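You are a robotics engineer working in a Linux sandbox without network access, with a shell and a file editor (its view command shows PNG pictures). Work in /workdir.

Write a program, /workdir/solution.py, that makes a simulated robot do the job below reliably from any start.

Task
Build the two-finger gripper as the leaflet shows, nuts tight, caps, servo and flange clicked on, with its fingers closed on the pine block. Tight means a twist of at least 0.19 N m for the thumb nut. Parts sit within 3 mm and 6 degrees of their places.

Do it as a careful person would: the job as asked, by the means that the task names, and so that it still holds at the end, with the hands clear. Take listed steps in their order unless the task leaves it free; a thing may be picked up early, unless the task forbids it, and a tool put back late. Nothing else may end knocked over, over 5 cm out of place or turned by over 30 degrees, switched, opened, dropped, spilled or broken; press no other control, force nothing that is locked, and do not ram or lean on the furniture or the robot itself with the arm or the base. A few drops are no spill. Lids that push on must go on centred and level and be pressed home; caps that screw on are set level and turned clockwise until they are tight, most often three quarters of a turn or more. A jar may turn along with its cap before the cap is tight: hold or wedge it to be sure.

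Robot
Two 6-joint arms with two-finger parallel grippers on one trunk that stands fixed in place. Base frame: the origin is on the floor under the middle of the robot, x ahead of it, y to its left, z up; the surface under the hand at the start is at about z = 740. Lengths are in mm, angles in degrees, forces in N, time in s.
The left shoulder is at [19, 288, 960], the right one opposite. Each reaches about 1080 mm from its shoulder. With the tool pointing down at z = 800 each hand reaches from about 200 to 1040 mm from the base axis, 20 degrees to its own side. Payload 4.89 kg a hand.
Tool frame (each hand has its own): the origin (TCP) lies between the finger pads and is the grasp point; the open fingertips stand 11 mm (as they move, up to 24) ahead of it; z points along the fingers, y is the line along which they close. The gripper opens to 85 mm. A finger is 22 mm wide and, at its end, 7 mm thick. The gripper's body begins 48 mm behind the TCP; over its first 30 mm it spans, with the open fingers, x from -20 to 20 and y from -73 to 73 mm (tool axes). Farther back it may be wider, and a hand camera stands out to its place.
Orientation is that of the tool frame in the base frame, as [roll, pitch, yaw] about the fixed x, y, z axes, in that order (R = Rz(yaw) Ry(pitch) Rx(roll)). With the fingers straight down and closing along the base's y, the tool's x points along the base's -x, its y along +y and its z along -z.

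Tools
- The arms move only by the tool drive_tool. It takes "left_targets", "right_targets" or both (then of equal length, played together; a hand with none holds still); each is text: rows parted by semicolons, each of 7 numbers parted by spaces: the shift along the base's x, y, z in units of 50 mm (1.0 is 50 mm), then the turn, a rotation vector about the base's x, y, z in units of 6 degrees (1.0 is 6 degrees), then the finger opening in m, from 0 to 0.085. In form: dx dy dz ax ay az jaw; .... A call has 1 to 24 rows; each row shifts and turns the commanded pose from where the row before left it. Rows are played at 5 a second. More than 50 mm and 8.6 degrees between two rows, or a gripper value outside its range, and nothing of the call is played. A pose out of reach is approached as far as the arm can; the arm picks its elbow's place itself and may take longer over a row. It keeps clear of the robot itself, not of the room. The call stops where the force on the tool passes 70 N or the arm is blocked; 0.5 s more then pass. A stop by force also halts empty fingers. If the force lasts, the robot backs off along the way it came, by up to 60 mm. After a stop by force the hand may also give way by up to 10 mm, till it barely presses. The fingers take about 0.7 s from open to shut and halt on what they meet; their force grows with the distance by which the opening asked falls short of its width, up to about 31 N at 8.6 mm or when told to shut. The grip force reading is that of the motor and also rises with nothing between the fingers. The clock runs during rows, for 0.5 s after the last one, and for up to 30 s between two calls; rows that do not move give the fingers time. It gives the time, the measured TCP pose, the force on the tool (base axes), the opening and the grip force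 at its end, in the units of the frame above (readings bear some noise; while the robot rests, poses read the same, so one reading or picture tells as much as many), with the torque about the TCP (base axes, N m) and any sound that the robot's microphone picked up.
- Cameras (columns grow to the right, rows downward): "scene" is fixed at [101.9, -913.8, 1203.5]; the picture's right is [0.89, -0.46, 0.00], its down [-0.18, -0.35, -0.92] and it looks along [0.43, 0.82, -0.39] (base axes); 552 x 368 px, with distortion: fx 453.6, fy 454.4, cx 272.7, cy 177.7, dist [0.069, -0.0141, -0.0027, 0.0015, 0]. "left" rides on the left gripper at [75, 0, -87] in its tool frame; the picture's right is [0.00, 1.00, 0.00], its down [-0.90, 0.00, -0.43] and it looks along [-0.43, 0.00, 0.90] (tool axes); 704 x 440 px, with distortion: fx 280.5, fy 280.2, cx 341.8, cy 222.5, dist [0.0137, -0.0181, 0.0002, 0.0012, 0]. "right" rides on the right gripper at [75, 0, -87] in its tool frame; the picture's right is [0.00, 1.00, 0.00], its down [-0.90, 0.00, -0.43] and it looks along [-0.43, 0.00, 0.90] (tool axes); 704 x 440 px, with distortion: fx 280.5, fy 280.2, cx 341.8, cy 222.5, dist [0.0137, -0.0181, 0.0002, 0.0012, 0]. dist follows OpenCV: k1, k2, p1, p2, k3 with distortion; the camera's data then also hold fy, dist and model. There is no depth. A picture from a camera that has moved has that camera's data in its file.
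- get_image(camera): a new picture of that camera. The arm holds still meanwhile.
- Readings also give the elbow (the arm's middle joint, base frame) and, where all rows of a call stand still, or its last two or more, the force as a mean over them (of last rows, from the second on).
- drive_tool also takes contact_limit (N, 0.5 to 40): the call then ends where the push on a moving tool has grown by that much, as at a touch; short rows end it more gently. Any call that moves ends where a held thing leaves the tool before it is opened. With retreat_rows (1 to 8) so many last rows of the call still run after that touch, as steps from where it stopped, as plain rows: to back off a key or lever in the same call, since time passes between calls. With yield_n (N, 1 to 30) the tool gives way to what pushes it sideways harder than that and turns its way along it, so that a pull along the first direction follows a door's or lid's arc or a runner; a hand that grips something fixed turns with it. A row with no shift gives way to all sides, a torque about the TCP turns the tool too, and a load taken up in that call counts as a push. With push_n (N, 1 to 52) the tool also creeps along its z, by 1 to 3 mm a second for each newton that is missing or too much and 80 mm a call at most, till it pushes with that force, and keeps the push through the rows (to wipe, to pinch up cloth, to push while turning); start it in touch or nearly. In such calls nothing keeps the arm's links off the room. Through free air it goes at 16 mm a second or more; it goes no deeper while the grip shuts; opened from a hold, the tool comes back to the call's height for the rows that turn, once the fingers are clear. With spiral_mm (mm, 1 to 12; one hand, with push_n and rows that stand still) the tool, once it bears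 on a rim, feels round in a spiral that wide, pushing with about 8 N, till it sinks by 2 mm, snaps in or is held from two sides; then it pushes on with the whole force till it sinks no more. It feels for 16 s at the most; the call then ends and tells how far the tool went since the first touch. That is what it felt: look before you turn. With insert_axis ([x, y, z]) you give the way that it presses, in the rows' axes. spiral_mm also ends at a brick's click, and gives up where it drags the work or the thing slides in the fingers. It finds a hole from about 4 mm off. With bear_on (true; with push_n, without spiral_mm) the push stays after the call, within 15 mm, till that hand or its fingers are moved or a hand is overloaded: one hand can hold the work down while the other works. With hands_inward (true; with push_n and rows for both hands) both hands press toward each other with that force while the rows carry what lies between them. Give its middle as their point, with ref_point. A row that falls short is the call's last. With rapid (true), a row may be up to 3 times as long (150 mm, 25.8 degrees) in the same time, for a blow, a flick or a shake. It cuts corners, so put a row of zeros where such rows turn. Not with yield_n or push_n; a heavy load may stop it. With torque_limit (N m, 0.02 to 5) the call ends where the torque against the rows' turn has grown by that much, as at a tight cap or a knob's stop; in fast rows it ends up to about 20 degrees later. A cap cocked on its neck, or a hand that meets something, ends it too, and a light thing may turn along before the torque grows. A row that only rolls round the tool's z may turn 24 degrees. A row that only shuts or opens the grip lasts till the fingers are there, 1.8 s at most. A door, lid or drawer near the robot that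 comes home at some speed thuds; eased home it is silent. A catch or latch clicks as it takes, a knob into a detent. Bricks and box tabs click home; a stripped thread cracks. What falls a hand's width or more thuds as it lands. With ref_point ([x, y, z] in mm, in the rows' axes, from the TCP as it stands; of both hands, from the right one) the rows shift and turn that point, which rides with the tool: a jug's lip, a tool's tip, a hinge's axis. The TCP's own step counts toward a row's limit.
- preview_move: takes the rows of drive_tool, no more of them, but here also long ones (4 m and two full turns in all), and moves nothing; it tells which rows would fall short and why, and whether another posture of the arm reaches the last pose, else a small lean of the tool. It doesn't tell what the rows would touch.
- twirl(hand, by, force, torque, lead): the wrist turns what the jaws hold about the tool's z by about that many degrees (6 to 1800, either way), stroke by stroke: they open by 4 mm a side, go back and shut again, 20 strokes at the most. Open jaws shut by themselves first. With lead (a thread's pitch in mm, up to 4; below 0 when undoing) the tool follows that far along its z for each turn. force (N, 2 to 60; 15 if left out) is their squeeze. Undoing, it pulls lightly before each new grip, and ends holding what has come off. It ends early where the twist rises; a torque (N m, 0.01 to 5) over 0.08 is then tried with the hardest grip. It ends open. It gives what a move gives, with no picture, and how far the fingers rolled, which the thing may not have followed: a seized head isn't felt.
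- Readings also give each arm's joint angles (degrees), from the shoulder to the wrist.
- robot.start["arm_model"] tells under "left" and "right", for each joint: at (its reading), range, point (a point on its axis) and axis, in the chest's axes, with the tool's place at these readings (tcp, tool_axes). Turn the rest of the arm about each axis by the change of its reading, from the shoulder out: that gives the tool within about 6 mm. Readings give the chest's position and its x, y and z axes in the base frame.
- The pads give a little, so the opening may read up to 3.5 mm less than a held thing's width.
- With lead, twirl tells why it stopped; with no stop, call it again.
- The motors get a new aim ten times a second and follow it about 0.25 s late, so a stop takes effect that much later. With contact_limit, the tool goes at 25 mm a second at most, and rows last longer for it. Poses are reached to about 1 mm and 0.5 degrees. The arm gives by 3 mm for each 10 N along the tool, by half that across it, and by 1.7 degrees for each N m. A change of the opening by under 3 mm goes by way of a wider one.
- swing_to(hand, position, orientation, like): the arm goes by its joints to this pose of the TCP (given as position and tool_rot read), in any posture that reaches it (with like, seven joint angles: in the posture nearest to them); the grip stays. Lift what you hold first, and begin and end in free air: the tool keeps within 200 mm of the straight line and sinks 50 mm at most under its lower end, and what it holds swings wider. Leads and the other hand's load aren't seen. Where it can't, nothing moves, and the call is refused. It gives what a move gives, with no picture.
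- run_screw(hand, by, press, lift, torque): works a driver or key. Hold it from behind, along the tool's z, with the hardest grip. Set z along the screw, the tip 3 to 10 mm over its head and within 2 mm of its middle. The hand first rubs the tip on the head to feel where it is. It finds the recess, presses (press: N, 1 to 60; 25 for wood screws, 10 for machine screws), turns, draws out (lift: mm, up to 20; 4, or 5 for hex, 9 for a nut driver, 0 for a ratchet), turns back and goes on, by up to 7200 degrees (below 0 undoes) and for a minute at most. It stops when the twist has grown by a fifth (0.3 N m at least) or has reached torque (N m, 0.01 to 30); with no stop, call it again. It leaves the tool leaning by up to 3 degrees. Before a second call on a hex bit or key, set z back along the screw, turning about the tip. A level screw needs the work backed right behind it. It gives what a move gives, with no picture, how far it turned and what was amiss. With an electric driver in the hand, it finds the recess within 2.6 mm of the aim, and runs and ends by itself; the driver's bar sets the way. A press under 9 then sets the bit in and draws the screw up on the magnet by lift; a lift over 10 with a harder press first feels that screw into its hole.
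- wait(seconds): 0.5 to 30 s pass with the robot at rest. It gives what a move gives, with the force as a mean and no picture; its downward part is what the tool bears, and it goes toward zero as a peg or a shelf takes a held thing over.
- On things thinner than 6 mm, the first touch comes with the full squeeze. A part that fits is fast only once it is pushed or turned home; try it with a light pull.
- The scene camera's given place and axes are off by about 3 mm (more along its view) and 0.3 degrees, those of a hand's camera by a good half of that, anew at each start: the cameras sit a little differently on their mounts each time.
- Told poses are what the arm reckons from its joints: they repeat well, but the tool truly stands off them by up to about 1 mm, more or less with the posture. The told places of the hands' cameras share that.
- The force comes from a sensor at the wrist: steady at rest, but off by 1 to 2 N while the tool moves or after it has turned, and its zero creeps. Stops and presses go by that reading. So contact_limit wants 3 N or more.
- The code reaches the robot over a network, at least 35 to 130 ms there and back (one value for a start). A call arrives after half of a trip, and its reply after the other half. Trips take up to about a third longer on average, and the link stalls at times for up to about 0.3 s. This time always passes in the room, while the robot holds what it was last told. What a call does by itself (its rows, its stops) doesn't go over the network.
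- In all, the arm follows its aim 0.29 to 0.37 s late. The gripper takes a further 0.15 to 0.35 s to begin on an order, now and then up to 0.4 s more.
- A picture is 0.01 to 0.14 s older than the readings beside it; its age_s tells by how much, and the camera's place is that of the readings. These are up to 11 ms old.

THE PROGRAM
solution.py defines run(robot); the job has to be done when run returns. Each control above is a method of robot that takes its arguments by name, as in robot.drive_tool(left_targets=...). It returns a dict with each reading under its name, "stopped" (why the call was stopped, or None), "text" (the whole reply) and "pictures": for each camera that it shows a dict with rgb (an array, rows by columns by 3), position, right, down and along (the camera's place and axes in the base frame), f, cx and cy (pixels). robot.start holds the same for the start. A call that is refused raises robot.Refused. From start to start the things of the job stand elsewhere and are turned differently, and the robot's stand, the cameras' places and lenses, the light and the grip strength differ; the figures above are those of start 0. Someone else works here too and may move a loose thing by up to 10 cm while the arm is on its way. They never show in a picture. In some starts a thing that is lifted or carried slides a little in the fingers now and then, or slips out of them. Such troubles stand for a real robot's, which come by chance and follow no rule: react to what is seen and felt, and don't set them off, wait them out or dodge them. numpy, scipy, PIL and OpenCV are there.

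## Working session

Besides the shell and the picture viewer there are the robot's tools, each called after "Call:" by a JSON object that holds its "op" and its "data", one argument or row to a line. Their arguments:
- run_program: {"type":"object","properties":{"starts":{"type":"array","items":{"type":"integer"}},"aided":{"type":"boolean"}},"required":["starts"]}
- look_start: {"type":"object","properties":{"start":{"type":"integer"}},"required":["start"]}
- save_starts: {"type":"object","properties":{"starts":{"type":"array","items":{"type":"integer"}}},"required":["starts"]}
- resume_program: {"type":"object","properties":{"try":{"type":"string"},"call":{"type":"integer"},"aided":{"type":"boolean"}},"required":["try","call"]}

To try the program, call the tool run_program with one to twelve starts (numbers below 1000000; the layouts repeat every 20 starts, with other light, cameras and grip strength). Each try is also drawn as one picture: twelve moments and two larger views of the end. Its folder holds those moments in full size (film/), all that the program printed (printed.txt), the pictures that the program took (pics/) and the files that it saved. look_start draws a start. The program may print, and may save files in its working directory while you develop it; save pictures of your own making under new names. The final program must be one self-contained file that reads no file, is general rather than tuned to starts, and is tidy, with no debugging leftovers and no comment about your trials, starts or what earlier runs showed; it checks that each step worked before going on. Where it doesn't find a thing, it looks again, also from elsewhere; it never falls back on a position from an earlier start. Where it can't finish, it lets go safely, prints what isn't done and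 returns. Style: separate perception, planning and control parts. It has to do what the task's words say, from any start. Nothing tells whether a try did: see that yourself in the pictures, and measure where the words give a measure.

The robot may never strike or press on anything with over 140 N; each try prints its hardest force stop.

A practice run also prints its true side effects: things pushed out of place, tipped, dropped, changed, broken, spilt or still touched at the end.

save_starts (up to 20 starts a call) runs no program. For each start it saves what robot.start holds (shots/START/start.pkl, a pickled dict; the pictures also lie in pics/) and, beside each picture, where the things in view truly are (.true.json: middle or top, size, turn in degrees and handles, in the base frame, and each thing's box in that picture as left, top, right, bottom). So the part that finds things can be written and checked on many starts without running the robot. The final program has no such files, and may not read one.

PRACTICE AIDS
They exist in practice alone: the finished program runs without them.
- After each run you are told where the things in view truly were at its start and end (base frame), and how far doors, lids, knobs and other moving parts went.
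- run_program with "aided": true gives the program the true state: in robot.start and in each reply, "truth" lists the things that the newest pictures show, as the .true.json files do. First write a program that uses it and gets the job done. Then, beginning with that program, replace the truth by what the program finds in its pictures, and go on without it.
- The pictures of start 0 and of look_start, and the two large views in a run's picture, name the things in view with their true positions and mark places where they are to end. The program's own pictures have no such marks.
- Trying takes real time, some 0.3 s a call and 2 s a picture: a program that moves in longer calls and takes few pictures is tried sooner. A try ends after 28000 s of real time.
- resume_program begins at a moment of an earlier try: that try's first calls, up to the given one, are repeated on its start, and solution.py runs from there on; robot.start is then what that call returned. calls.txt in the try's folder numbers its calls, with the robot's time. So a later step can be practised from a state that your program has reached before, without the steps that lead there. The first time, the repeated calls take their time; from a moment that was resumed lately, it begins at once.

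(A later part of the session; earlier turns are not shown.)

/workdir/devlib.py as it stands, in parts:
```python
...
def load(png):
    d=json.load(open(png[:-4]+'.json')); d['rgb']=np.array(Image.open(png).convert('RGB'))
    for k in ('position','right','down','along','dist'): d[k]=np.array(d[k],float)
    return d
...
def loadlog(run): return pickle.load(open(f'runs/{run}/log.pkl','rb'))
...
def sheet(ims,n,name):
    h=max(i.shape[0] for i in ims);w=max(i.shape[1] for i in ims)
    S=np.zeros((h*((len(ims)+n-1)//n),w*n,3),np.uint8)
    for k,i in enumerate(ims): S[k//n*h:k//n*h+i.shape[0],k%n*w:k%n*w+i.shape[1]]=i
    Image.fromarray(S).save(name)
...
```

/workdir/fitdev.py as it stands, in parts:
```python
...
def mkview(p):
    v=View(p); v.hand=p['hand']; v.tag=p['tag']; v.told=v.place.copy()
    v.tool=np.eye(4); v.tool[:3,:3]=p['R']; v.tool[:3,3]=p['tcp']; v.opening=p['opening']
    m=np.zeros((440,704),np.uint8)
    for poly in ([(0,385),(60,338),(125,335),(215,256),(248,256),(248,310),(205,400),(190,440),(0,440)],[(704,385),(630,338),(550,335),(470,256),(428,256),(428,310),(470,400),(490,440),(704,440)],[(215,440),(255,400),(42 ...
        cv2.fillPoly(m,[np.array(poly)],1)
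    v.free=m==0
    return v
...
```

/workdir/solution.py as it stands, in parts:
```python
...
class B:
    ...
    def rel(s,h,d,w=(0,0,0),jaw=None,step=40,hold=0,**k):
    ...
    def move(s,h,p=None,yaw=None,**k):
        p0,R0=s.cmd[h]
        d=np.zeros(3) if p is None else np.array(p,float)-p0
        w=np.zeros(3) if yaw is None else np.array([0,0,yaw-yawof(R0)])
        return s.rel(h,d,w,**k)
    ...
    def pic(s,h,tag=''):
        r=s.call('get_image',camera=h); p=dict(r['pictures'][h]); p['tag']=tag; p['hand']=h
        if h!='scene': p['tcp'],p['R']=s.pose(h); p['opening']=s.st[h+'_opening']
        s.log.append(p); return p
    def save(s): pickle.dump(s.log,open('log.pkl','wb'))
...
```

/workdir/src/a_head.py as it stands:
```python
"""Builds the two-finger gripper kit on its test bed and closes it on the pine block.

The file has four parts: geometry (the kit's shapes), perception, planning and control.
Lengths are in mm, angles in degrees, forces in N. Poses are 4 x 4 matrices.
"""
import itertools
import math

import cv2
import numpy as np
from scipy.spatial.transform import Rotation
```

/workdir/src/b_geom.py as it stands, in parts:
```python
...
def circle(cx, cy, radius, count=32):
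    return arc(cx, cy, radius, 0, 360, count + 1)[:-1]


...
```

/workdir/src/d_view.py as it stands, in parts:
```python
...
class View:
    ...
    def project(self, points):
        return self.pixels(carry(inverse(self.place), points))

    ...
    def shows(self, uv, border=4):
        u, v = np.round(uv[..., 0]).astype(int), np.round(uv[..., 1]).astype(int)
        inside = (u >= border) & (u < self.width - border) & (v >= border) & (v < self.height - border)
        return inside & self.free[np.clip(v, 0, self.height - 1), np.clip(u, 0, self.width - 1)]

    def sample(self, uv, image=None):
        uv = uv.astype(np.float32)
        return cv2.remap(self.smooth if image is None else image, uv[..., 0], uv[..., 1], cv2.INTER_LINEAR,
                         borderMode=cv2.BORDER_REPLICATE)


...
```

View /workdir/tmp/sv0.png

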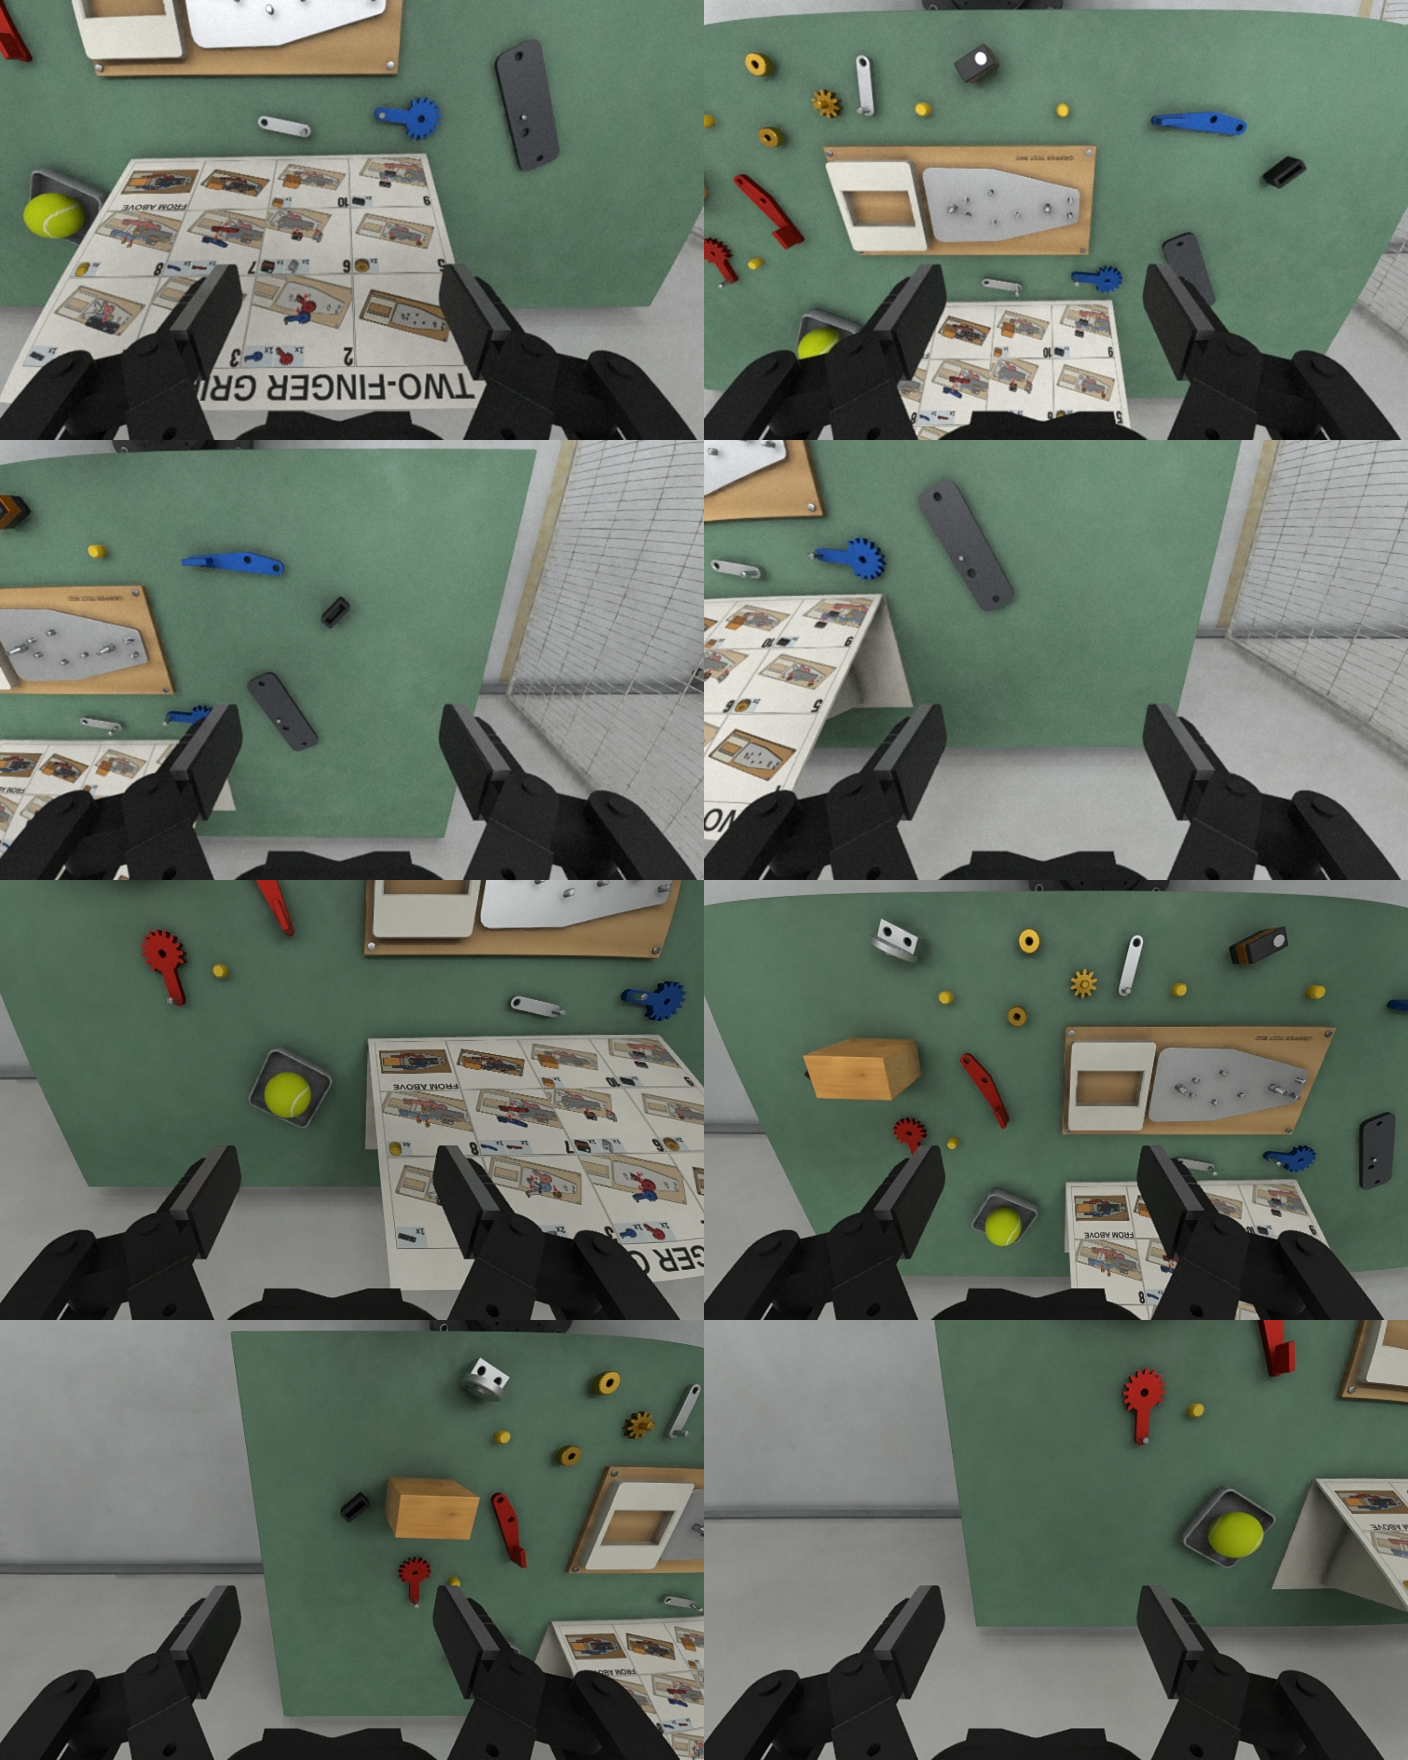

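```bash
cd /workdir; cat > t4.py <<'E'
from fitdev import *
def mosaic(s,res=2.0):
    L=loadlog(f'007_start{s}'); V=[mkview(p) for p in L]
    xs=np.arange(1050,150,-res); ys=np.arange(850,-850,-res)
    X,Y=np.meshgrid(xs,ys,indexing='ij'); P=np.stack([X,Y,np.full_like(X,745)],-1)
    best=np.full(X.shape,1e9); out=np.zeros(X.shape+(3,),np.uint8)
    for v in V:
        uv=v.project(P); ok=v.shows(uv); d=np.hypot(X-v.place[0,3],Y-v.place[1,3]); t=ok&(d<best)
        best[t]=d[t]; out[t]=v.sample(uv)[t]
    return out
sheet([mosaic(s,2.2) for s in range(1,9)],2,'tmp/mos.png')
E
python t4.py
```

```text
(no output)
```

View /workdir/tmp/mos.png

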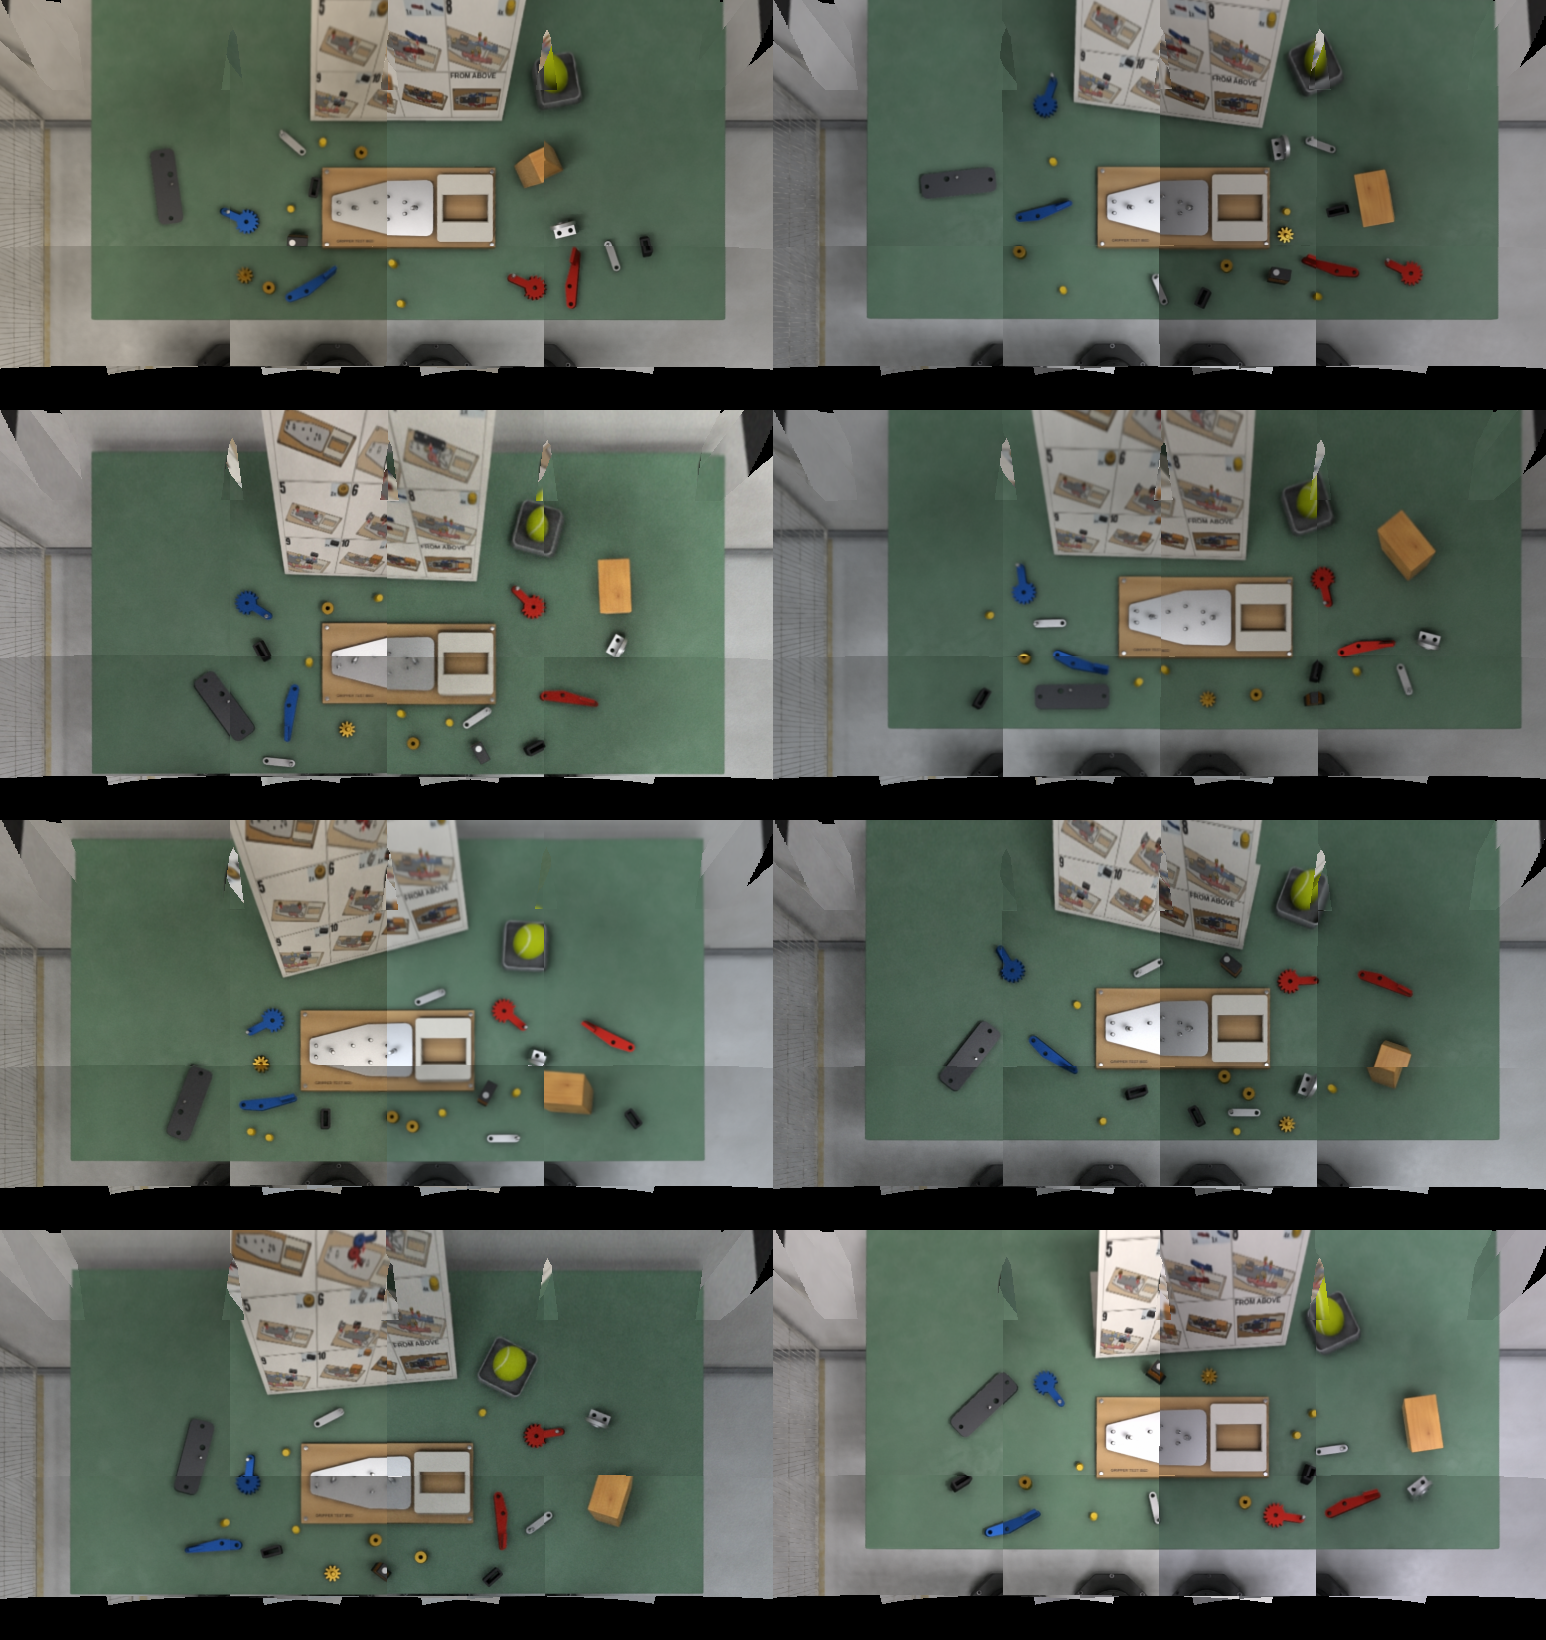

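```bash
cd /workdir; cat mot.txt > solution.py; cat >> solution.py <<'E'

def run(robot):
    b=B(robot)
    for h,s in (('left',1),('right',-1)):
        b.move(h,[*b.cmd[h][0][:2],1060],step=48)
        for x,y in ((675,170),(410,170),(410,520),(675,520)):
            b.move(h,[x,s*y,1060],0,step=48); b.pic(h,'survey')
    b.save()
    def pv(h,p,y):
        p0,R0=b.cmd[h]; d=(np.array(p)-p0)/50
        r=robot.preview_move(**{h+'_targets':'%f %f %f 0 0 %f 0.04; 0 0 -2 0 0 0 0.04'%(d[0],d[1],d[2]+2,y/6)}); return r['text']
    import random
    random.seed(int(robot.start['left_position'][0]*10))
    out=[]
    for k in range(70):
        h=random.choice(['left','right']); s=1 if h=='left' else -1
        p=[random.uniform(270,400),s*random.uniform(100,650),765] if k<45 else [random.uniform(270,800),-s*random.uniform(150,600),765]
        y=random.uniform(-100,60)*s
        out.append((h,p,y,pv(h,p,y)))
    pickle.dump(out,open('reach.pkl','wb'))
E
cat > t5.py <<'E'
from fitdev import *
H=np.zeros((400,400))
for s in range(10):
    L=loadlog(f'007_start{s}')
    for h in ('left','right'):
        px=np.vstack([cv2.GaussianBlur(p['rgb'].astype(np.float32),(0,0),1.0)[:260].reshape(-1,3) for p in L if p['hand']==h])
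        l=np.log(px+6); a=l[:,0]-l[:,1]; b=l[:,2]-l[:,1]
        g=(a<-.12)&(b<-.08)&(a>-.7)&(b>-.7)
        a0,b0=np.median(a[g]),np.median(b[g]); print(s,h,round(a0,3),round(b0,3),np.median(px[g],0),np.std(a[g]).round(3),np.std(b[g]).round(3))
        H+=np.histogram2d(b-b0,a-a0,400,[[-2,2],[-2,2]])[0]
im=cv2.applyColorMap(np.clip(np.log1p(H)*24,0,255).astype(np.uint8),cv2.COLORMAP_TURBO)[...,::-1]
im=cv2.resize(im,(800,800),interpolation=cv2.INTER_NEAREST).copy()
for k in range(0,800,100): im[k]=255; im[:,k]=255
Image.fromarray(im).save('tmp/h.png')
E
python t5.py
```

```text
0 left -0.246 -0.168 [ 97.98 126.94 106.26] 0.018 0.014
0 right -0.248 -0.191 [74.95 97.87 79.79] 0.02 0.015
1 left -0.19 -0.243 [ 82.17 100.66  77.63] 0.014 0.013
1 right -0.217 -0.189 [78.45 98.85 80.73] 0.017 0.012
2 left -0.237 -0.15 [77.59 99.9  85.12] 0.019 0.013
2 right -0.228 -0.16 [62.66 80.53 67.7 ] 0.02 0.013
3 left -0.217 -0.179 [76.59 96.82 79.96] 0.017 0.013
3 right -0.236 -0.185 [ 86.58 111.34  91.53] 0.021 0.016
4 left -0.249 -0.154 [74.78 97.29 82.75] 0.017 0.014
4 right -0.233 -0.171 [65.25 84.   69.82] 0.019 0.014
5 left -0.217 -0.212 [ 83.07 104.55  83.35] 0.016 0.013
5 right -0.254 -0.149 [ 87.22 114.34  97.63] 0.019 0.013
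6 left -0.24 -0.152 [76.96 99.47 84.63] 0.02 0.015
6 right -0.248 -0.153 [67.87 88.77 75.31] 0.02 0.014
7 left -0.229 -0.172 [ 79.27 101.41  84.51] 0.017 0.014
7 right -0.255 -0.152 [72.57 95.48 81.14] 0.02 0.015
8 left -0.214 -0.166 [ 95.26 119.35 100.3 ] 0.017 0.013
8 right -0.22 -0.125 [ 85.75 108.65  95.12] 0.018 0.011
9 left -0.284 -0.132 [ 76.93 104.09  90.53] 0.016 0.013
9 right -0.244 -0.152 [ 84.08 108.99  92.83] 0.018 0.012
```

View /workdir/tmp/h.png

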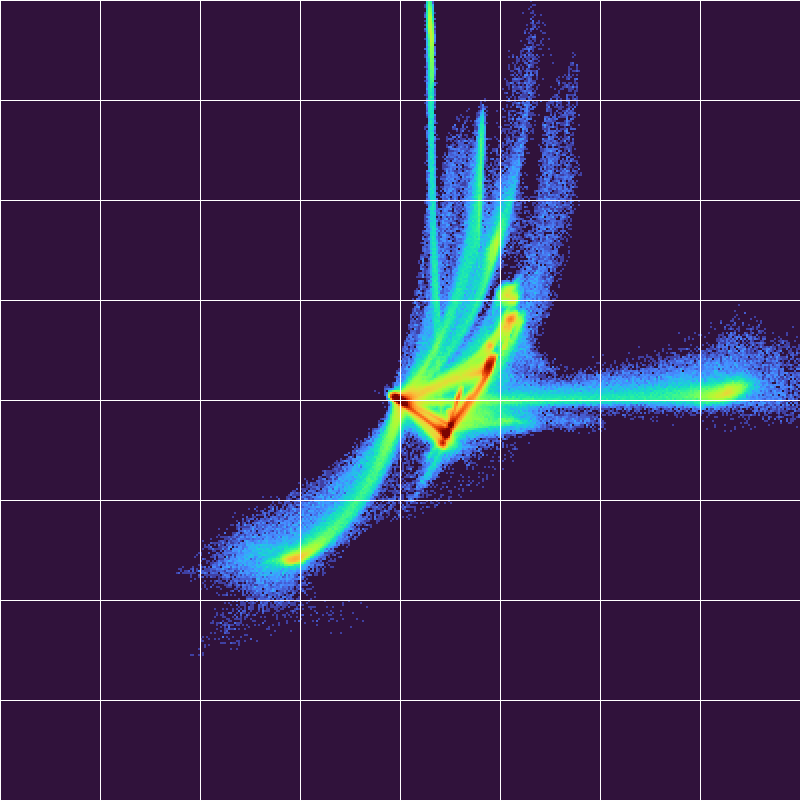

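Call:
{"op": "run_program", "data": {
  "starts": [10,11,12,13,14,15,16,17,18,19]
}}

```text
start 10: the program ran to its end; ended at 25 s after 88 calls; force stops 0; side effects: none; picture: runs/008_start10/film.png
truly, at the start (base frame, mm): blue gear link middle [615.0, 294.0, 754.0], turned -102.0 degrees; plain link middle [328.0, 253.0, 754.0], turned 8.0 degrees; blue finger middle [314.0, 72.0, 756.0], turned 93.0 degrees; finger pad middle [640.0, 384.0, 752.0], turned -135.0 degrees; red gear link middle [533.0, -284.0, 754.0], turned 161.0 degrees; plain link middle [349.0, -372.0, 754.0], turned -36.0 degrees; red finger middle [427.0, -293.0, 756.0], turned 87.0 degrees; finger pad middle [323.0, -231.0, 752.0], turned 102.0 degrees; drive pinion middle [369.0, 80.0, 752.0], turned -18.0 degrees; gear cover middle [492.0, 589.0, 747.0], turned -23.0 degrees; pine block middle [591.0, -452.0, 786.0], turned -104.0 degrees; pivot cap middle [576.0, 388.0, 748.0], turned -67.0 degrees; pivot cap middle [631.0, 54.0, 748.0], turned 34.0 degrees; thumb nut middle [347.0, -82.0, 749.0], turned -66.0 degrees; pivot cap middle [274.0, -48.0, 748.0], turned -80.0 degrees; pivot cap middle [632.0, -96.0, 748.0], turned -86.0 degrees
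truly, at the end (base frame, mm): blue gear link middle [615.0, 294.0, 754.0], turned -102.0 degrees; plain link middle [328.0, 253.0, 754.0], turned 8.0 degrees; blue finger middle [314.0, 72.0, 756.0], turned 93.0 degrees; finger pad middle [640.0, 384.0, 752.0], turned -135.0 degrees; red gear link middle [533.0, -284.0, 754.0], turned 161.0 degrees; plain link middle [349.0, -372.0, 754.0], turned -36.0 degrees; red finger middle [427.0, -293.0, 756.0], turned 87.0 degrees; finger pad middle [323.0, -231.0, 752.0], turned 102.0 degrees; drive pinion middle [369.0, 80.0, 752.0], turned -18.0 degrees; gear cover middle [492.0, 589.0, 747.0], turned -23.0 degrees; pine block middle [591.0, -452.0, 786.0], turned -104.0 degrees; pivot cap middle [576.0, 388.0, 748.0], turned -67.0 degrees; pivot cap middle [631.0, 54.0, 748.0], turned 34.0 degrees; thumb nut middle [347.0, -82.0, 749.0], turned -66.0 degrees; pivot cap middle [274.0, -48.0, 748.0], turned -80.0 degrees; pivot cap middle [632.0, -96.0, 748.0], turned -86.0 degrees

start 11: the program ran to its end; ended at 25 s after 88 calls; force stops 0; side effects: none; picture: runs/008_start11/film.png
truly, at the start (base frame, mm): blue gear link middle [374.0, 379.0, 754.0], turned -159.0 degrees; plain link middle [507.0, 322.0, 754.0], turned -122.0 degrees; blue finger middle [415.0, 141.0, 756.0], turned -99.0 degrees; finger pad middle [501.0, 226.0, 752.0], turned -75.0 degrees; red gear link middle [565.0, -410.0, 754.0], turned 4.0 degrees; plain link middle [538.0, -316.0, 754.0], turned -179.0 degrees; red finger middle [417.0, -393.0, 756.0], turned 144.0 degrees; finger pad middle [458.0, -496.0, 752.0], turned 40.0 degrees; drive pinion middle [623.0, -116.0, 752.0], turned 81.0 degrees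; gear cover middle [312.0, 36.0, 747.0], turned -101.0 degrees; pine block middle [422.0, -613.0, 786.0], turned 69.0 degrees; pivot cap middle [550.0, 153.0, 748.0], turned 121.0 degrees; pivot cap middle [512.0, 157.0, 748.0], turned -147.0 degrees; thumb nut middle [614.0, -194.0, 749.0], turned 163.0 degrees; pivot cap middle [285.0, -266.0, 748.0], turned -41.0 degrees; pivot cap middle [304.0, -565.0, 748.0], turned -57.0 degrees
truly, at the end (base frame, mm): blue gear link middle [374.0, 379.0, 754.0], turned -159.0 degrees; plain link middle [507.0, 322.0, 754.0], turned -122.0 degrees; blue finger middle [415.0, 141.0, 756.0], turned -99.0 degrees; finger pad middle [501.0, 226.0, 752.0], turned -75.0 degrees; red gear link middle [565.0, -410.0, 754.0], turned 4.0 degrees; plain link middle [538.0, -316.0, 754.0], turned -179.0 degrees; red finger middle [417.0, -393.0, 756.0], turned 144.0 degrees; finger pad middle [458.0, -496.0, 752.0], turned 40.0 degrees; drive pinion middle [623.0, -116.0, 752.0], turned 81.0 degrees; gear cover middle [312.0, 36.0, 747.0], turned -101.0 degrees; pine block middle [422.0, -613.0, 786.0], turned 69.0 degrees; pivot cap middle [550.0, 153.0, 748.0], turned 121.0 degrees; pivot cap middle [512.0, 157.0, 748.0], turned -147.0 degrees; thumb nut middle [614.0, -194.0, 749.0], turned 163.0 degrees; pivot cap middle [285.0, -266.0, 748.0], turned -41.0 degrees; pivot cap middle [304.0, -565.0, 748.0], turned -57.0 degrees

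start 12: the program ran to its end; ended at 28 s after 88 calls; force stops 0; side effects: none; picture: runs/008_start12/film.png
truly, at the start (base frame, mm): blue gear link middle [555.0, 632.0, 754.0], turned -161.0 degrees; plain link middle [680.0, 330.0, 754.0], turned 108.0 degrees; blue finger middle [579.0, 439.0, 756.0], turned -43.0 degrees; finger pad middle [462.0, 385.0, 752.0], turned -119.0 degrees; red gear link middle [701.0, -181.0, 754.0], turned 101.0 degrees; plain link middle [578.0, -138.0, 754.0], turned -177.0 degrees; red finger middle [505.0, -224.0, 756.0], turned -92.0 degrees; finger pad middle [526.0, -403.0, 752.0], turned 71.0 degrees; drive pinion middle [402.0, 123.0, 752.0], turned 38.0 degrees; gear cover middle [819.0, 452.0, 747.0], turned -62.0 degrees; pine block middle [601.0, -313.0, 786.0], turned -9.0 degrees; pivot cap middle [449.0, 327.0, 748.0], turned 31.0 degrees; pivot cap middle [529.0, 358.0, 748.0], turned 122.0 degrees; thumb nut middle [454.0, 38.0, 749.0], turned 132.0 degrees; pivot cap middle [381.0, -109.0, 748.0], turned 132.0 degrees; pivot cap middle [463.0, -37.0, 748.0], turned 15.0 degrees
truly, at the end (base frame, mm): blue gear link middle [555.0, 632.0, 754.0], turned -161.0 degrees; plain link middle [680.0, 330.0, 754.0], turned 108.0 degrees; blue finger middle [579.0, 439.0, 756.0], turned -43.0 degrees; finger pad middle [462.0, 385.0, 752.0], turned -119.0 degrees; red gear link middle [701.0, -181.0, 754.0], turned 101.0 degrees; plain link middle [578.0, -138.0, 754.0], turned -177.0 degrees; red finger middle [505.0, -224.0, 756.0], turned -92.0 degrees; finger pad middle [526.0, -403.0, 752.0], turned 71.0 degrees; gear cover middle [819.0, 452.0, 747.0], turned -62.0 degrees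; pine block middle [601.0, -313.0, 786.0], turned -9.0 degrees; pivot cap middle [529.0, 358.0, 748.0], turned 122.0 degrees; thumb nut middle [454.0, 38.0, 749.0], turned 132.0 degrees; pivot cap middle [381.0, -109.0, 748.0], turned 132.0 degrees; pivot cap middle [463.0, -37.0, 748.0], turned 15.0 degrees; thumb nut middle [397.0, -8.0, 749.0], turned 126.0 degrees; servo motor middle [470.0, -108.0, 761.0], turned 42.0 degrees

start 13: the program ran to its end; ended at 23 s after 88 calls; force stops 0; side effects: none; picture: runs/008_start13/film.png
truly, at the start (base frame, mm): blue gear link middle [700.0, 352.0, 754.0], turned -56.0 degrees; plain link middle [639.0, 154.0, 754.0], turned -86.0 degrees; blue finger middle [508.0, 326.0, 756.0], turned -22.0 degrees; finger pad middle [350.0, 14.0, 752.0], turned -151.0 degrees; red gear link middle [587.0, -272.0, 754.0], turned -165.0 degrees; plain link middle [289.0, -35.0, 754.0], turned -109.0 degrees; red finger middle [439.0, -277.0, 756.0], turned -26.0 degrees; finger pad middle [319.0, -334.0, 752.0], turned -115.0 degrees; drive pinion middle [396.0, 295.0, 752.0], turned 89.0 degrees; gear cover middle [590.0, 471.0, 747.0], turned 1.0 degrees; pine block middle [393.0, -494.0, 786.0], turned -75.0 degrees; pivot cap middle [325.0, 195.0, 748.0], turned -31.0 degrees; pivot cap middle [351.0, 252.0, 748.0], turned -24.0 degrees; thumb nut middle [294.0, -125.0, 749.0], turned 102.0 degrees; pivot cap middle [344.0, -90.0, 748.0], turned -34.0 degrees; pivot cap middle [460.0, -350.0, 748.0], turned -174.0 degrees
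truly, at the end (base frame, mm): blue gear link middle [700.0, 352.0, 754.0], turned -56.0 degrees; plain link middle [639.0, 154.0, 754.0], turned -86.0 degrees; blue finger middle [508.0, 326.0, 756.0], turned -22.0 degrees; finger pad middle [350.0, 14.0, 752.0], turned -151.0 degrees; red gear link middle [587.0, -272.0, 754.0], turned -165.0 degrees; plain link middle [289.0, -35.0, 754.0], turned -109.0 degrees; red finger middle [439.0, -277.0, 756.0], turned -26.0 degrees; finger pad middle [319.0, -334.0, 752.0], turned -115.0 degrees; drive pinion middle [396.0, 295.0, 752.0], turned 89.0 degrees; gear cover middle [590.0, 471.0, 747.0], turned 1.0 degrees; pine block middle [393.0, -494.0, 786.0], turned -75.0 degrees; pivot cap middle [325.0, 195.0, 748.0], turned -31.0 degrees; pivot cap middle [351.0, 252.0, 748.0], turned -24.0 degrees; thumb nut middle [294.0, -125.0, 749.0], turned 102.0 degrees; pivot cap middle [344.0, -90.0, 748.0], turned -34.0 degrees; pivot cap middle [460.0, -350.0, 748.0], turned -174.0 degrees

start 14: the program ran to its end; ended at 26 s after 88 calls; force stops 0; side effects: none; picture: runs/008_start14/film.png
truly, at the start (base frame, mm): blue gear link middle [629.0, 376.0, 754.0], turned -133.0 degrees; plain link middle [334.0, 11.0, 754.0], turned -16.0 degrees; blue finger middle [478.0, 328.0, 756.0], turned -97.0 degrees; finger pad middle [285.0, 391.0, 752.0], turned -2.0 degrees; red gear link middle [609.0, -45.0, 754.0], turned 94.0 degrees; plain link middle [583.0, -168.0, 754.0], turned -5.0 degrees; red finger middle [567.0, -338.0, 756.0], turned -71.0 degrees; finger pad middle [356.0, -315.0, 752.0], turned -109.0 degrees; drive pinion middle [354.0, 157.0, 752.0], turned -94.0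 degrees; gear cover middle [416.0, 519.0, 747.0], turned -166.0 degrees; pine block middle [496.0, -484.0, 786.0], turned 119.0 degrees; pivot cap middle [333.0, 431.0, 748.0], turned 169.0 degrees; pivot cap middle [387.0, -68.0, 748.0], turned -38.0 degrees; thumb nut middle [349.0, 297.0, 749.0], turned 162.0 degrees; pivot cap middle [333.0, -49.0, 748.0], turned -135.0 degrees; pivot cap middle [401.0, -200.0, 748.0], turned -102.0 degrees
truly, at the end (base frame, mm): blue gear link middle [629.0, 376.0, 754.0], turned -133.0 degrees; plain link middle [334.0, 11.0, 754.0], turned -16.0 degrees; blue finger middle [478.0, 328.0, 756.0], turned -97.0 degrees; finger pad middle [285.0, 391.0, 752.0], turned -2.0 degrees; red gear link middle [609.0, -45.0, 754.0], turned 94.0 degrees; plain link middle [583.0, -168.0, 754.0], turned -5.0 degrees; red finger middle [567.0, -338.0, 756.0], turned -71.0 degrees; finger pad middle [356.0, -315.0, 752.0], turned -109.0 degrees; drive pinion middle [354.0, 157.0, 752.0], turned -94.0 degrees; gear cover middle [416.0, 519.0, 747.0], turned -166.0 degrees; pine block middle [496.0, -484.0, 786.0], turned 119.0 degrees; pivot cap middle [333.0, 431.0, 748.0], turned 169.0 degrees; pivot cap middle [387.0, -68.0, 748.0], turned -38.0 degrees; thumb nut middle [349.0, 297.0, 749.0], turned 162.0 degrees; pivot cap middle [333.0, -49.0, 748.0], turned -135.0 degrees; pivot cap middle [401.0, -200.0, 748.0], turned -102.0 degrees

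start 15: the program ran to its end; ended at 27 s after 88 calls; force stops 0; side effects: none; picture: runs/008_start15/film.png
truly, at the start (base frame, mm): blue gear link middle [658.0, 279.0, 754.0], turned 5.0 degrees; plain link middle [795.0, 304.0, 754.0], turned -139.0 degrees; blue finger middle [548.0, 330.0, 756.0], turned -85.0 degrees; finger pad middle [761.0, 397.0, 752.0], turned -62.0 degrees; red gear link middle [728.0, -304.0, 754.0], turned 75.0 degrees; plain link middle [631.0, -470.0, 754.0], turned -65.0 degrees; red finger middle [543.0, -354.0, 756.0], turned 23.0 degrees; finger pad middle [758.0, -422.0, 752.0], turned -8.0 degrees; drive pinion middle [462.0, 215.0, 752.0], turned 157.0 degrees; gear cover middle [531.0, 481.0, 747.0], turned -31.0 degrees; pine block middle [519.0, -544.0, 786.0], turned 50.0 degrees; pivot cap middle [415.0, -49.0, 748.0], turned -124.0 degrees; pivot cap middle [679.0, 200.0, 748.0], turned -163.0 degrees; thumb nut middle [474.0, -42.0, 749.0], turned 155.0 degrees; pivot cap middle [494.0, -245.0, 748.0], turned 102.0 degrees; pivot cap middle [423.0, -258.0, 748.0], turned -78.0 degrees
truly, at the end (base frame, mm): blue gear link middle [658.0, 279.0, 754.0], turned 5.0 degrees; plain link middle [795.0, 304.0, 754.0], turned -139.0 degrees; blue finger middle [548.0, 330.0, 756.0], turned -85.0 degrees; finger pad middle [761.0, 397.0, 752.0], turned -62.0 degrees; red gear link middle [728.0, -304.0, 754.0], turned 75.0 degrees; plain link middle [631.0, -470.0, 754.0], turned -65.0 degrees; red finger middle [543.0, -354.0, 756.0], turned 23.0 degrees; finger pad middle [758.0, -422.0, 752.0], turned -8.0 degrees; drive pinion middle [462.0, 215.0, 752.0], turned 157.0 degrees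; gear cover middle [531.0, 481.0, 747.0], turned -31.0 degrees; pine block middle [519.0, -544.0, 786.0], turned 50.0 degrees; pivot cap middle [415.0, -49.0, 748.0], turned -124.0 degrees; pivot cap middle [679.0, 200.0, 748.0], turned -163.0 degrees; thumb nut middle [474.0, -42.0, 749.0], turned 155.0 degrees; pivot cap middle [494.0, -245.0, 748.0], turned 102.0 degrees; pivot cap middle [423.0, -258.0, 748.0], turned -78.0 degrees

start 16: the program ran to its end; ended at 24 s after 88 calls; force stops 0; side effects: none; picture: runs/008_start16/film.png
truly, at the start (base frame, mm): blue gear link middle [649.0, 341.0, 754.0], turned -3.0 degrees; plain link middle [715.0, 214.0, 754.0], turned -37.0 degrees; blue finger middle [422.0, 397.0, 756.0], turned 64.0 degrees; finger pad middle [605.0, 506.0, 752.0], turned -69.0 degrees; red gear link middle [735.0, -141.0, 754.0], turned -59.0 degrees; plain link middle [672.0, -274.0, 754.0], turned -39.0 degrees; red finger middle [448.0, -104.0, 756.0], turned -87.0 degrees; finger pad middle [465.0, -244.0, 752.0], turned -61.0 degrees; drive pinion middle [432.0, 60.0, 752.0], turned -95.0 degrees; gear cover middle [587.0, 603.0, 747.0], turned 9.0 degrees; pine block middle [475.0, -353.0, 786.0], turned 155.0 degrees; pivot cap middle [397.0, 148.0, 748.0], turned 117.0 degrees; pivot cap middle [418.0, 299.0, 748.0], turned -168.0 degrees; thumb nut middle [563.0, 324.0, 749.0], turned -94.0 degrees; pivot cap middle [740.0, -31.0, 748.0], turned 48.0 degrees; pivot cap middle [387.0, -81.0, 748.0], turned 44.0 degrees
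truly, at the end (base frame, mm): blue gear link middle [649.0, 341.0, 754.0], turned -3.0 degrees; plain link middle [715.0, 214.0, 754.0], turned -37.0 degrees; blue finger middle [422.0, 397.0, 756.0], turned 64.0 degrees; finger pad middle [605.0, 506.0, 752.0], turned -69.0 degrees; red gear link middle [735.0, -141.0, 754.0], turned -59.0 degrees; plain link middle [672.0, -274.0, 754.0], turned -39.0 degrees; red finger middle [448.0, -104.0, 756.0], turned -87.0 degrees; finger pad middle [465.0, -244.0, 752.0], turned -61.0 degrees; drive pinion middle [432.0, 60.0, 752.0], turned -95.0 degrees; gear cover middle [587.0, 603.0, 747.0], turned 9.0 degrees; pine block middle [475.0, -353.0, 786.0], turned 155.0 degrees; pivot cap middle [397.0, 148.0, 748.0], turned 117.0 degrees; pivot cap middle [418.0, 299.0, 748.0], turned -168.0 degrees; thumb nut middle [563.0, 324.0, 749.0], turned -94.0 degrees; pivot cap middle [740.0, -31.0, 748.0], turned 48.0 degrees; pivot cap middle [387.0, -81.0, 748.0], turned 44.0 degrees

start 17: the program ran to its end; ended at 29 s after 88 calls; force stops 0; side effects: none; picture: runs/008_start17/film.png
truly, at the start (base frame, mm): blue gear link middle [506.0, 327.0, 754.0], turned -91.0 degrees; plain link middle [329.0, 357.0, 754.0], turned 97.0 degrees; blue finger middle [569.0, 236.0, 756.0], turned -178.0 degrees; finger pad middle [679.0, 260.0, 752.0], turned 76.0 degrees; red gear link middle [536.0, -248.0, 754.0], turned -143.0 degrees; plain link middle [664.0, -83.0, 754.0], turned -48.0 degrees; red finger middle [488.0, -381.0, 756.0], turned -171.0 degrees; finger pad middle [364.0, -510.0, 752.0], turned -165.0 degrees; drive pinion middle [688.0, 107.0, 752.0], turned 27.0 degrees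; gear cover middle [467.0, 472.0, 747.0], turned -140.0 degrees; pine block middle [616.0, -416.0, 786.0], turned 102.0 degrees; pivot cap middle [431.0, 236.0, 748.0], turned 174.0 degrees; pivot cap middle [424.0, -73.0, 748.0], turned 76.0 degrees; thumb nut middle [396.0, -151.0, 749.0], turned 34.0 degrees; pivot cap middle [386.0, -38.0, 748.0], turned 124.0 degrees; pivot cap middle [388.0, -458.0, 748.0], turned -55.0 degrees
truly, at the end (base frame, mm): blue gear link middle [506.0, 327.0, 754.0], turned -91.0 degrees; plain link middle [329.0, 357.0, 754.0], turned 97.0 degrees; blue finger middle [569.0, 236.0, 756.0], turned -178.0 degrees; finger pad middle [679.0, 260.0, 752.0], turned 76.0 degrees; red gear link middle [536.0, -248.0, 754.0], turned -143.0 degrees; plain link middle [664.0, -83.0, 754.0], turned -48.0 degrees; red finger middle [488.0, -381.0, 756.0], turned -171.0 degrees; finger pad middle [364.0, -510.0, 752.0], turned -165.0 degrees; drive pinion middle [688.0, 107.0, 752.0], turned 27.0 degrees; gear cover middle [467.0, 472.0, 747.0], turned -140.0 degrees; pine block middle [616.0, -416.0, 786.0], turned 102.0 degrees; pivot cap middle [431.0, 236.0, 748.0], turned 174.0 degrees; pivot cap middle [424.0, -73.0, 748.0], turned 76.0 degrees; thumb nut middle [396.0, -151.0, 749.0], turned 34.0 degrees; pivot cap middle [386.0, -38.0, 748.0], turned 124.0 degrees; pivot cap middle [388.0, -458.0, 748.0], turned -55.0 degrees

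start 18: the program ran to its end; ended at 25 s after 88 calls; force stops 0; side effects: none; picture: runs/008_start18/film.png
truly, at the start (base frame, mm): blue gear link middle [711.0, 389.0, 754.0], turned -9.0 degrees; plain link middle [362.0, 262.0, 754.0], turned 154.0 degrees; blue finger middle [508.0, 283.0, 756.0], turned 167.0 degrees; finger pad middle [374.0, 322.0, 752.0], turned 93.0 degrees; red gear link middle [640.0, -367.0, 754.0], turned -102.0 degrees; plain link middle [510.0, -321.0, 754.0], turned 10.0 degrees; red finger middle [398.0, -464.0, 756.0], turned 96.0 degrees; finger pad middle [548.0, -182.0, 752.0], turned 14.0 degrees; drive pinion middle [369.0, -224.0, 752.0], turned 116.0 degrees; gear cover middle [602.0, 561.0, 747.0], turned -50.0 degrees; pine block middle [504.0, -452.0, 786.0], turned 180.0 degrees; pivot cap middle [392.0, 203.0, 748.0], turned 155.0 degrees; thumb nut middle [620.0, 281.0, 749.0], turned 154.0 degrees; pivot cap middle [456.0, -219.0, 748.0], turned -17.0 degrees; pivot cap middle [355.0, -147.0, 748.0], turned 153.0 degrees; thumb nut middle [527.0, -253.0, 749.0], turned 85.0 degrees
truly, at the end (base frame, mm): blue gear link middle [711.0, 389.0, 754.0], turned -9.0 degrees; plain link middle [362.0, 262.0, 754.0], turned 154.0 degrees; blue finger middle [508.0, 283.0, 756.0], turned 167.0 degrees; finger pad middle [374.0, 322.0, 752.0], turned 93.0 degrees; red gear link middle [640.0, -367.0, 754.0], turned -102.0 degrees; plain link middle [510.0, -321.0, 754.0], turned 10.0 degrees; red finger middle [398.0, -464.0, 756.0], turned 96.0 degrees; finger pad middle [548.0, -182.0, 752.0], turned 14.0 degrees; drive pinion middle [369.0, -224.0, 752.0], turned 116.0 degrees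; gear cover middle [602.0, 561.0, 747.0], turned -50.0 degrees; pine block middle [504.0, -452.0, 786.0], turned 180.0 degrees; pivot cap middle [392.0, 203.0, 748.0], turned 155.0 degrees; thumb nut middle [620.0, 281.0, 749.0], turned 154.0 degrees; pivot cap middle [456.0, -219.0, 748.0], turned -17.0 degrees; pivot cap middle [355.0, -147.0, 748.0], turned 153.0 degrees; thumb nut middle [527.0, -253.0, 749.0], turned 85.0 degrees

start 19: the program ran to its end; ended at 24 s after 88 calls; force stops 0; side effects: none; picture: runs/008_start19/film.png
truly, at the start (base frame, mm): blue gear link middle [697.0, 488.0, 754.0], turned 65.0 degrees; plain link middle [388.0, 449.0, 754.0], turned 79.0 degrees; blue finger middle [531.0, 424.0, 756.0], turned 56.0 degrees; finger pad middle [398.0, 207.0, 752.0], turned 109.0 degrees; red gear link middle [594.0, -243.0, 754.0], turned -16.0 degrees; plain link middle [459.0, -331.0, 754.0], turned -66.0 degrees; red finger middle [669.0, -431.0, 756.0], turned 86.0 degrees; finger pad middle [525.0, -169.0, 752.0], turned -179.0 degrees; drive pinion middle [713.0, 56.0, 752.0], turned 56.0 degrees; gear cover middle [516.0, 582.0, 747.0], turned 29.0 degrees; pine block middle [422.0, -195.0, 786.0], turned -164.0 degrees; pivot cap middle [728.0, 207.0, 748.0], turned -66.0 degrees; pivot cap middle [443.0, 391.0, 748.0], turned -73.0 degrees; thumb nut middle [787.0, 349.0, 749.0], turned -176.0 degrees; pivot cap middle [462.0, 37.0, 748.0], turned 43.0 degrees; pivot cap middle [430.0, -67.0, 748.0], turned 152.0 degrees
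truly, at the end (base frame, mm): blue gear link middle [697.0, 488.0, 754.0], turned 65.0 degrees; plain link middle [388.0, 449.0, 754.0], turned 79.0 degrees; blue finger middle [531.0, 424.0, 756.0], turned 56.0 degrees; finger pad middle [398.0, 207.0, 752.0], turned 109.0 degrees; red gear link middle [594.0, -243.0, 754.0], turned -16.0 degrees; plain link middle [459.0, -331.0, 754.0], turned -66.0 degrees; red finger middle [669.0, -431.0, 756.0], turned 86.0 degrees; finger pad middle [525.0, -169.0, 752.0], turned -179.0 degrees; drive pinion middle [713.0, 56.0, 752.0], turned 56.0 degrees; gear cover middle [516.0, 582.0, 747.0], turned 29.0 degrees; pine block middle [422.0, -195.0, 786.0], turned -164.0 degrees; pivot cap middle [728.0, 207.0, 748.0], turned -66.0 degrees; pivot cap middle [443.0, 391.0, 748.0], turned -73.0 degrees; thumb nut middle [787.0, 349.0, 749.0], turned -176.0 degrees; pivot cap middle [462.0, 37.0, 748.0], turned 43.0 degrees; pivot cap middle [430.0, -67.0, 748.0], turned 152.0 degrees
```

```bash
cd /workdir
cat > t6.py <<'E'
import pickle,numpy as np,re,collections,cv2
from PIL import Image
R=[]
for s in range(10,20): R+=pickle.load(open(f'runs/008_start{s}/reach.pkl','rb'))
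C=collections.Counter(re.sub(r'[-\d.]+','#',r[3]) for r in R)
for k,v in C.most_common(8): print(v,k[:420])
im=np.full((650,1400,3),255,np.uint8)
for h,p,y,t in R:
    s=1 if h=='left' else -1
    col=(0,160,0) if 'short' not in t or 'no row' in t.lower() else ((255,0,0) if 'body' in t else (0,0,255))
    cv2.circle(im,(int(700-s*p[1]),int(850-p[0])),4,col,-1)
for r in (250,300,800,900): cv2.circle(im,(700-420,850-60),r,(0,0,0),1)
Image.fromarray(im).save('tmp/r.png')
E
python t6.py; sed -i 's/007_start{s}/{"007" if s<10 else "008"}_start{s}/; s/range(1,9)/range(10,20)/; s/s,2.2/s,2.6/' t4.py; python t4.py
```

```text
453 every row is in reach
57 left hand would fall short: row #, # (row #: joint # at its end (# is at the shoulder); short by # mm and # degrees; no clear posture reaches the last pose from here)
52 right hand would fall short: row #, # (row #: joint # at its end (# is at the shoulder); short by # mm and # degrees; no clear posture reaches the last pose from here)
26 left hand would fall short: row # (row #: the arm would meet the robot's body; short by # mm and # degrees; no clear posture reaches the last pose from here; it does with the tool turned by [#, #, #] degrees about the base axes)
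25 right hand would fall short: row # (row #: the arm would meet the robot's body; short by # mm and # degrees; no clear posture reaches the last pose from here; it does with the tool turned by [#, #, #] degrees about the base axes)
22 right hand would fall short: row # (row #: the arm would meet the robot's body; short by # mm and # degrees; another posture of the arm reaches the last pose)
20 left hand would fall short: row # (row #: the arm would meet the robot's body; short by # mm and # degrees; another posture of the arm reaches the last pose)
18 right hand would fall short: row #, # (row #: joint # at its end (# is at the shoulder); short by # mm and # degrees; no clear posture reaches the last pose from here; it does with the tool turned by [#, #, #] degrees about the base axes)
```

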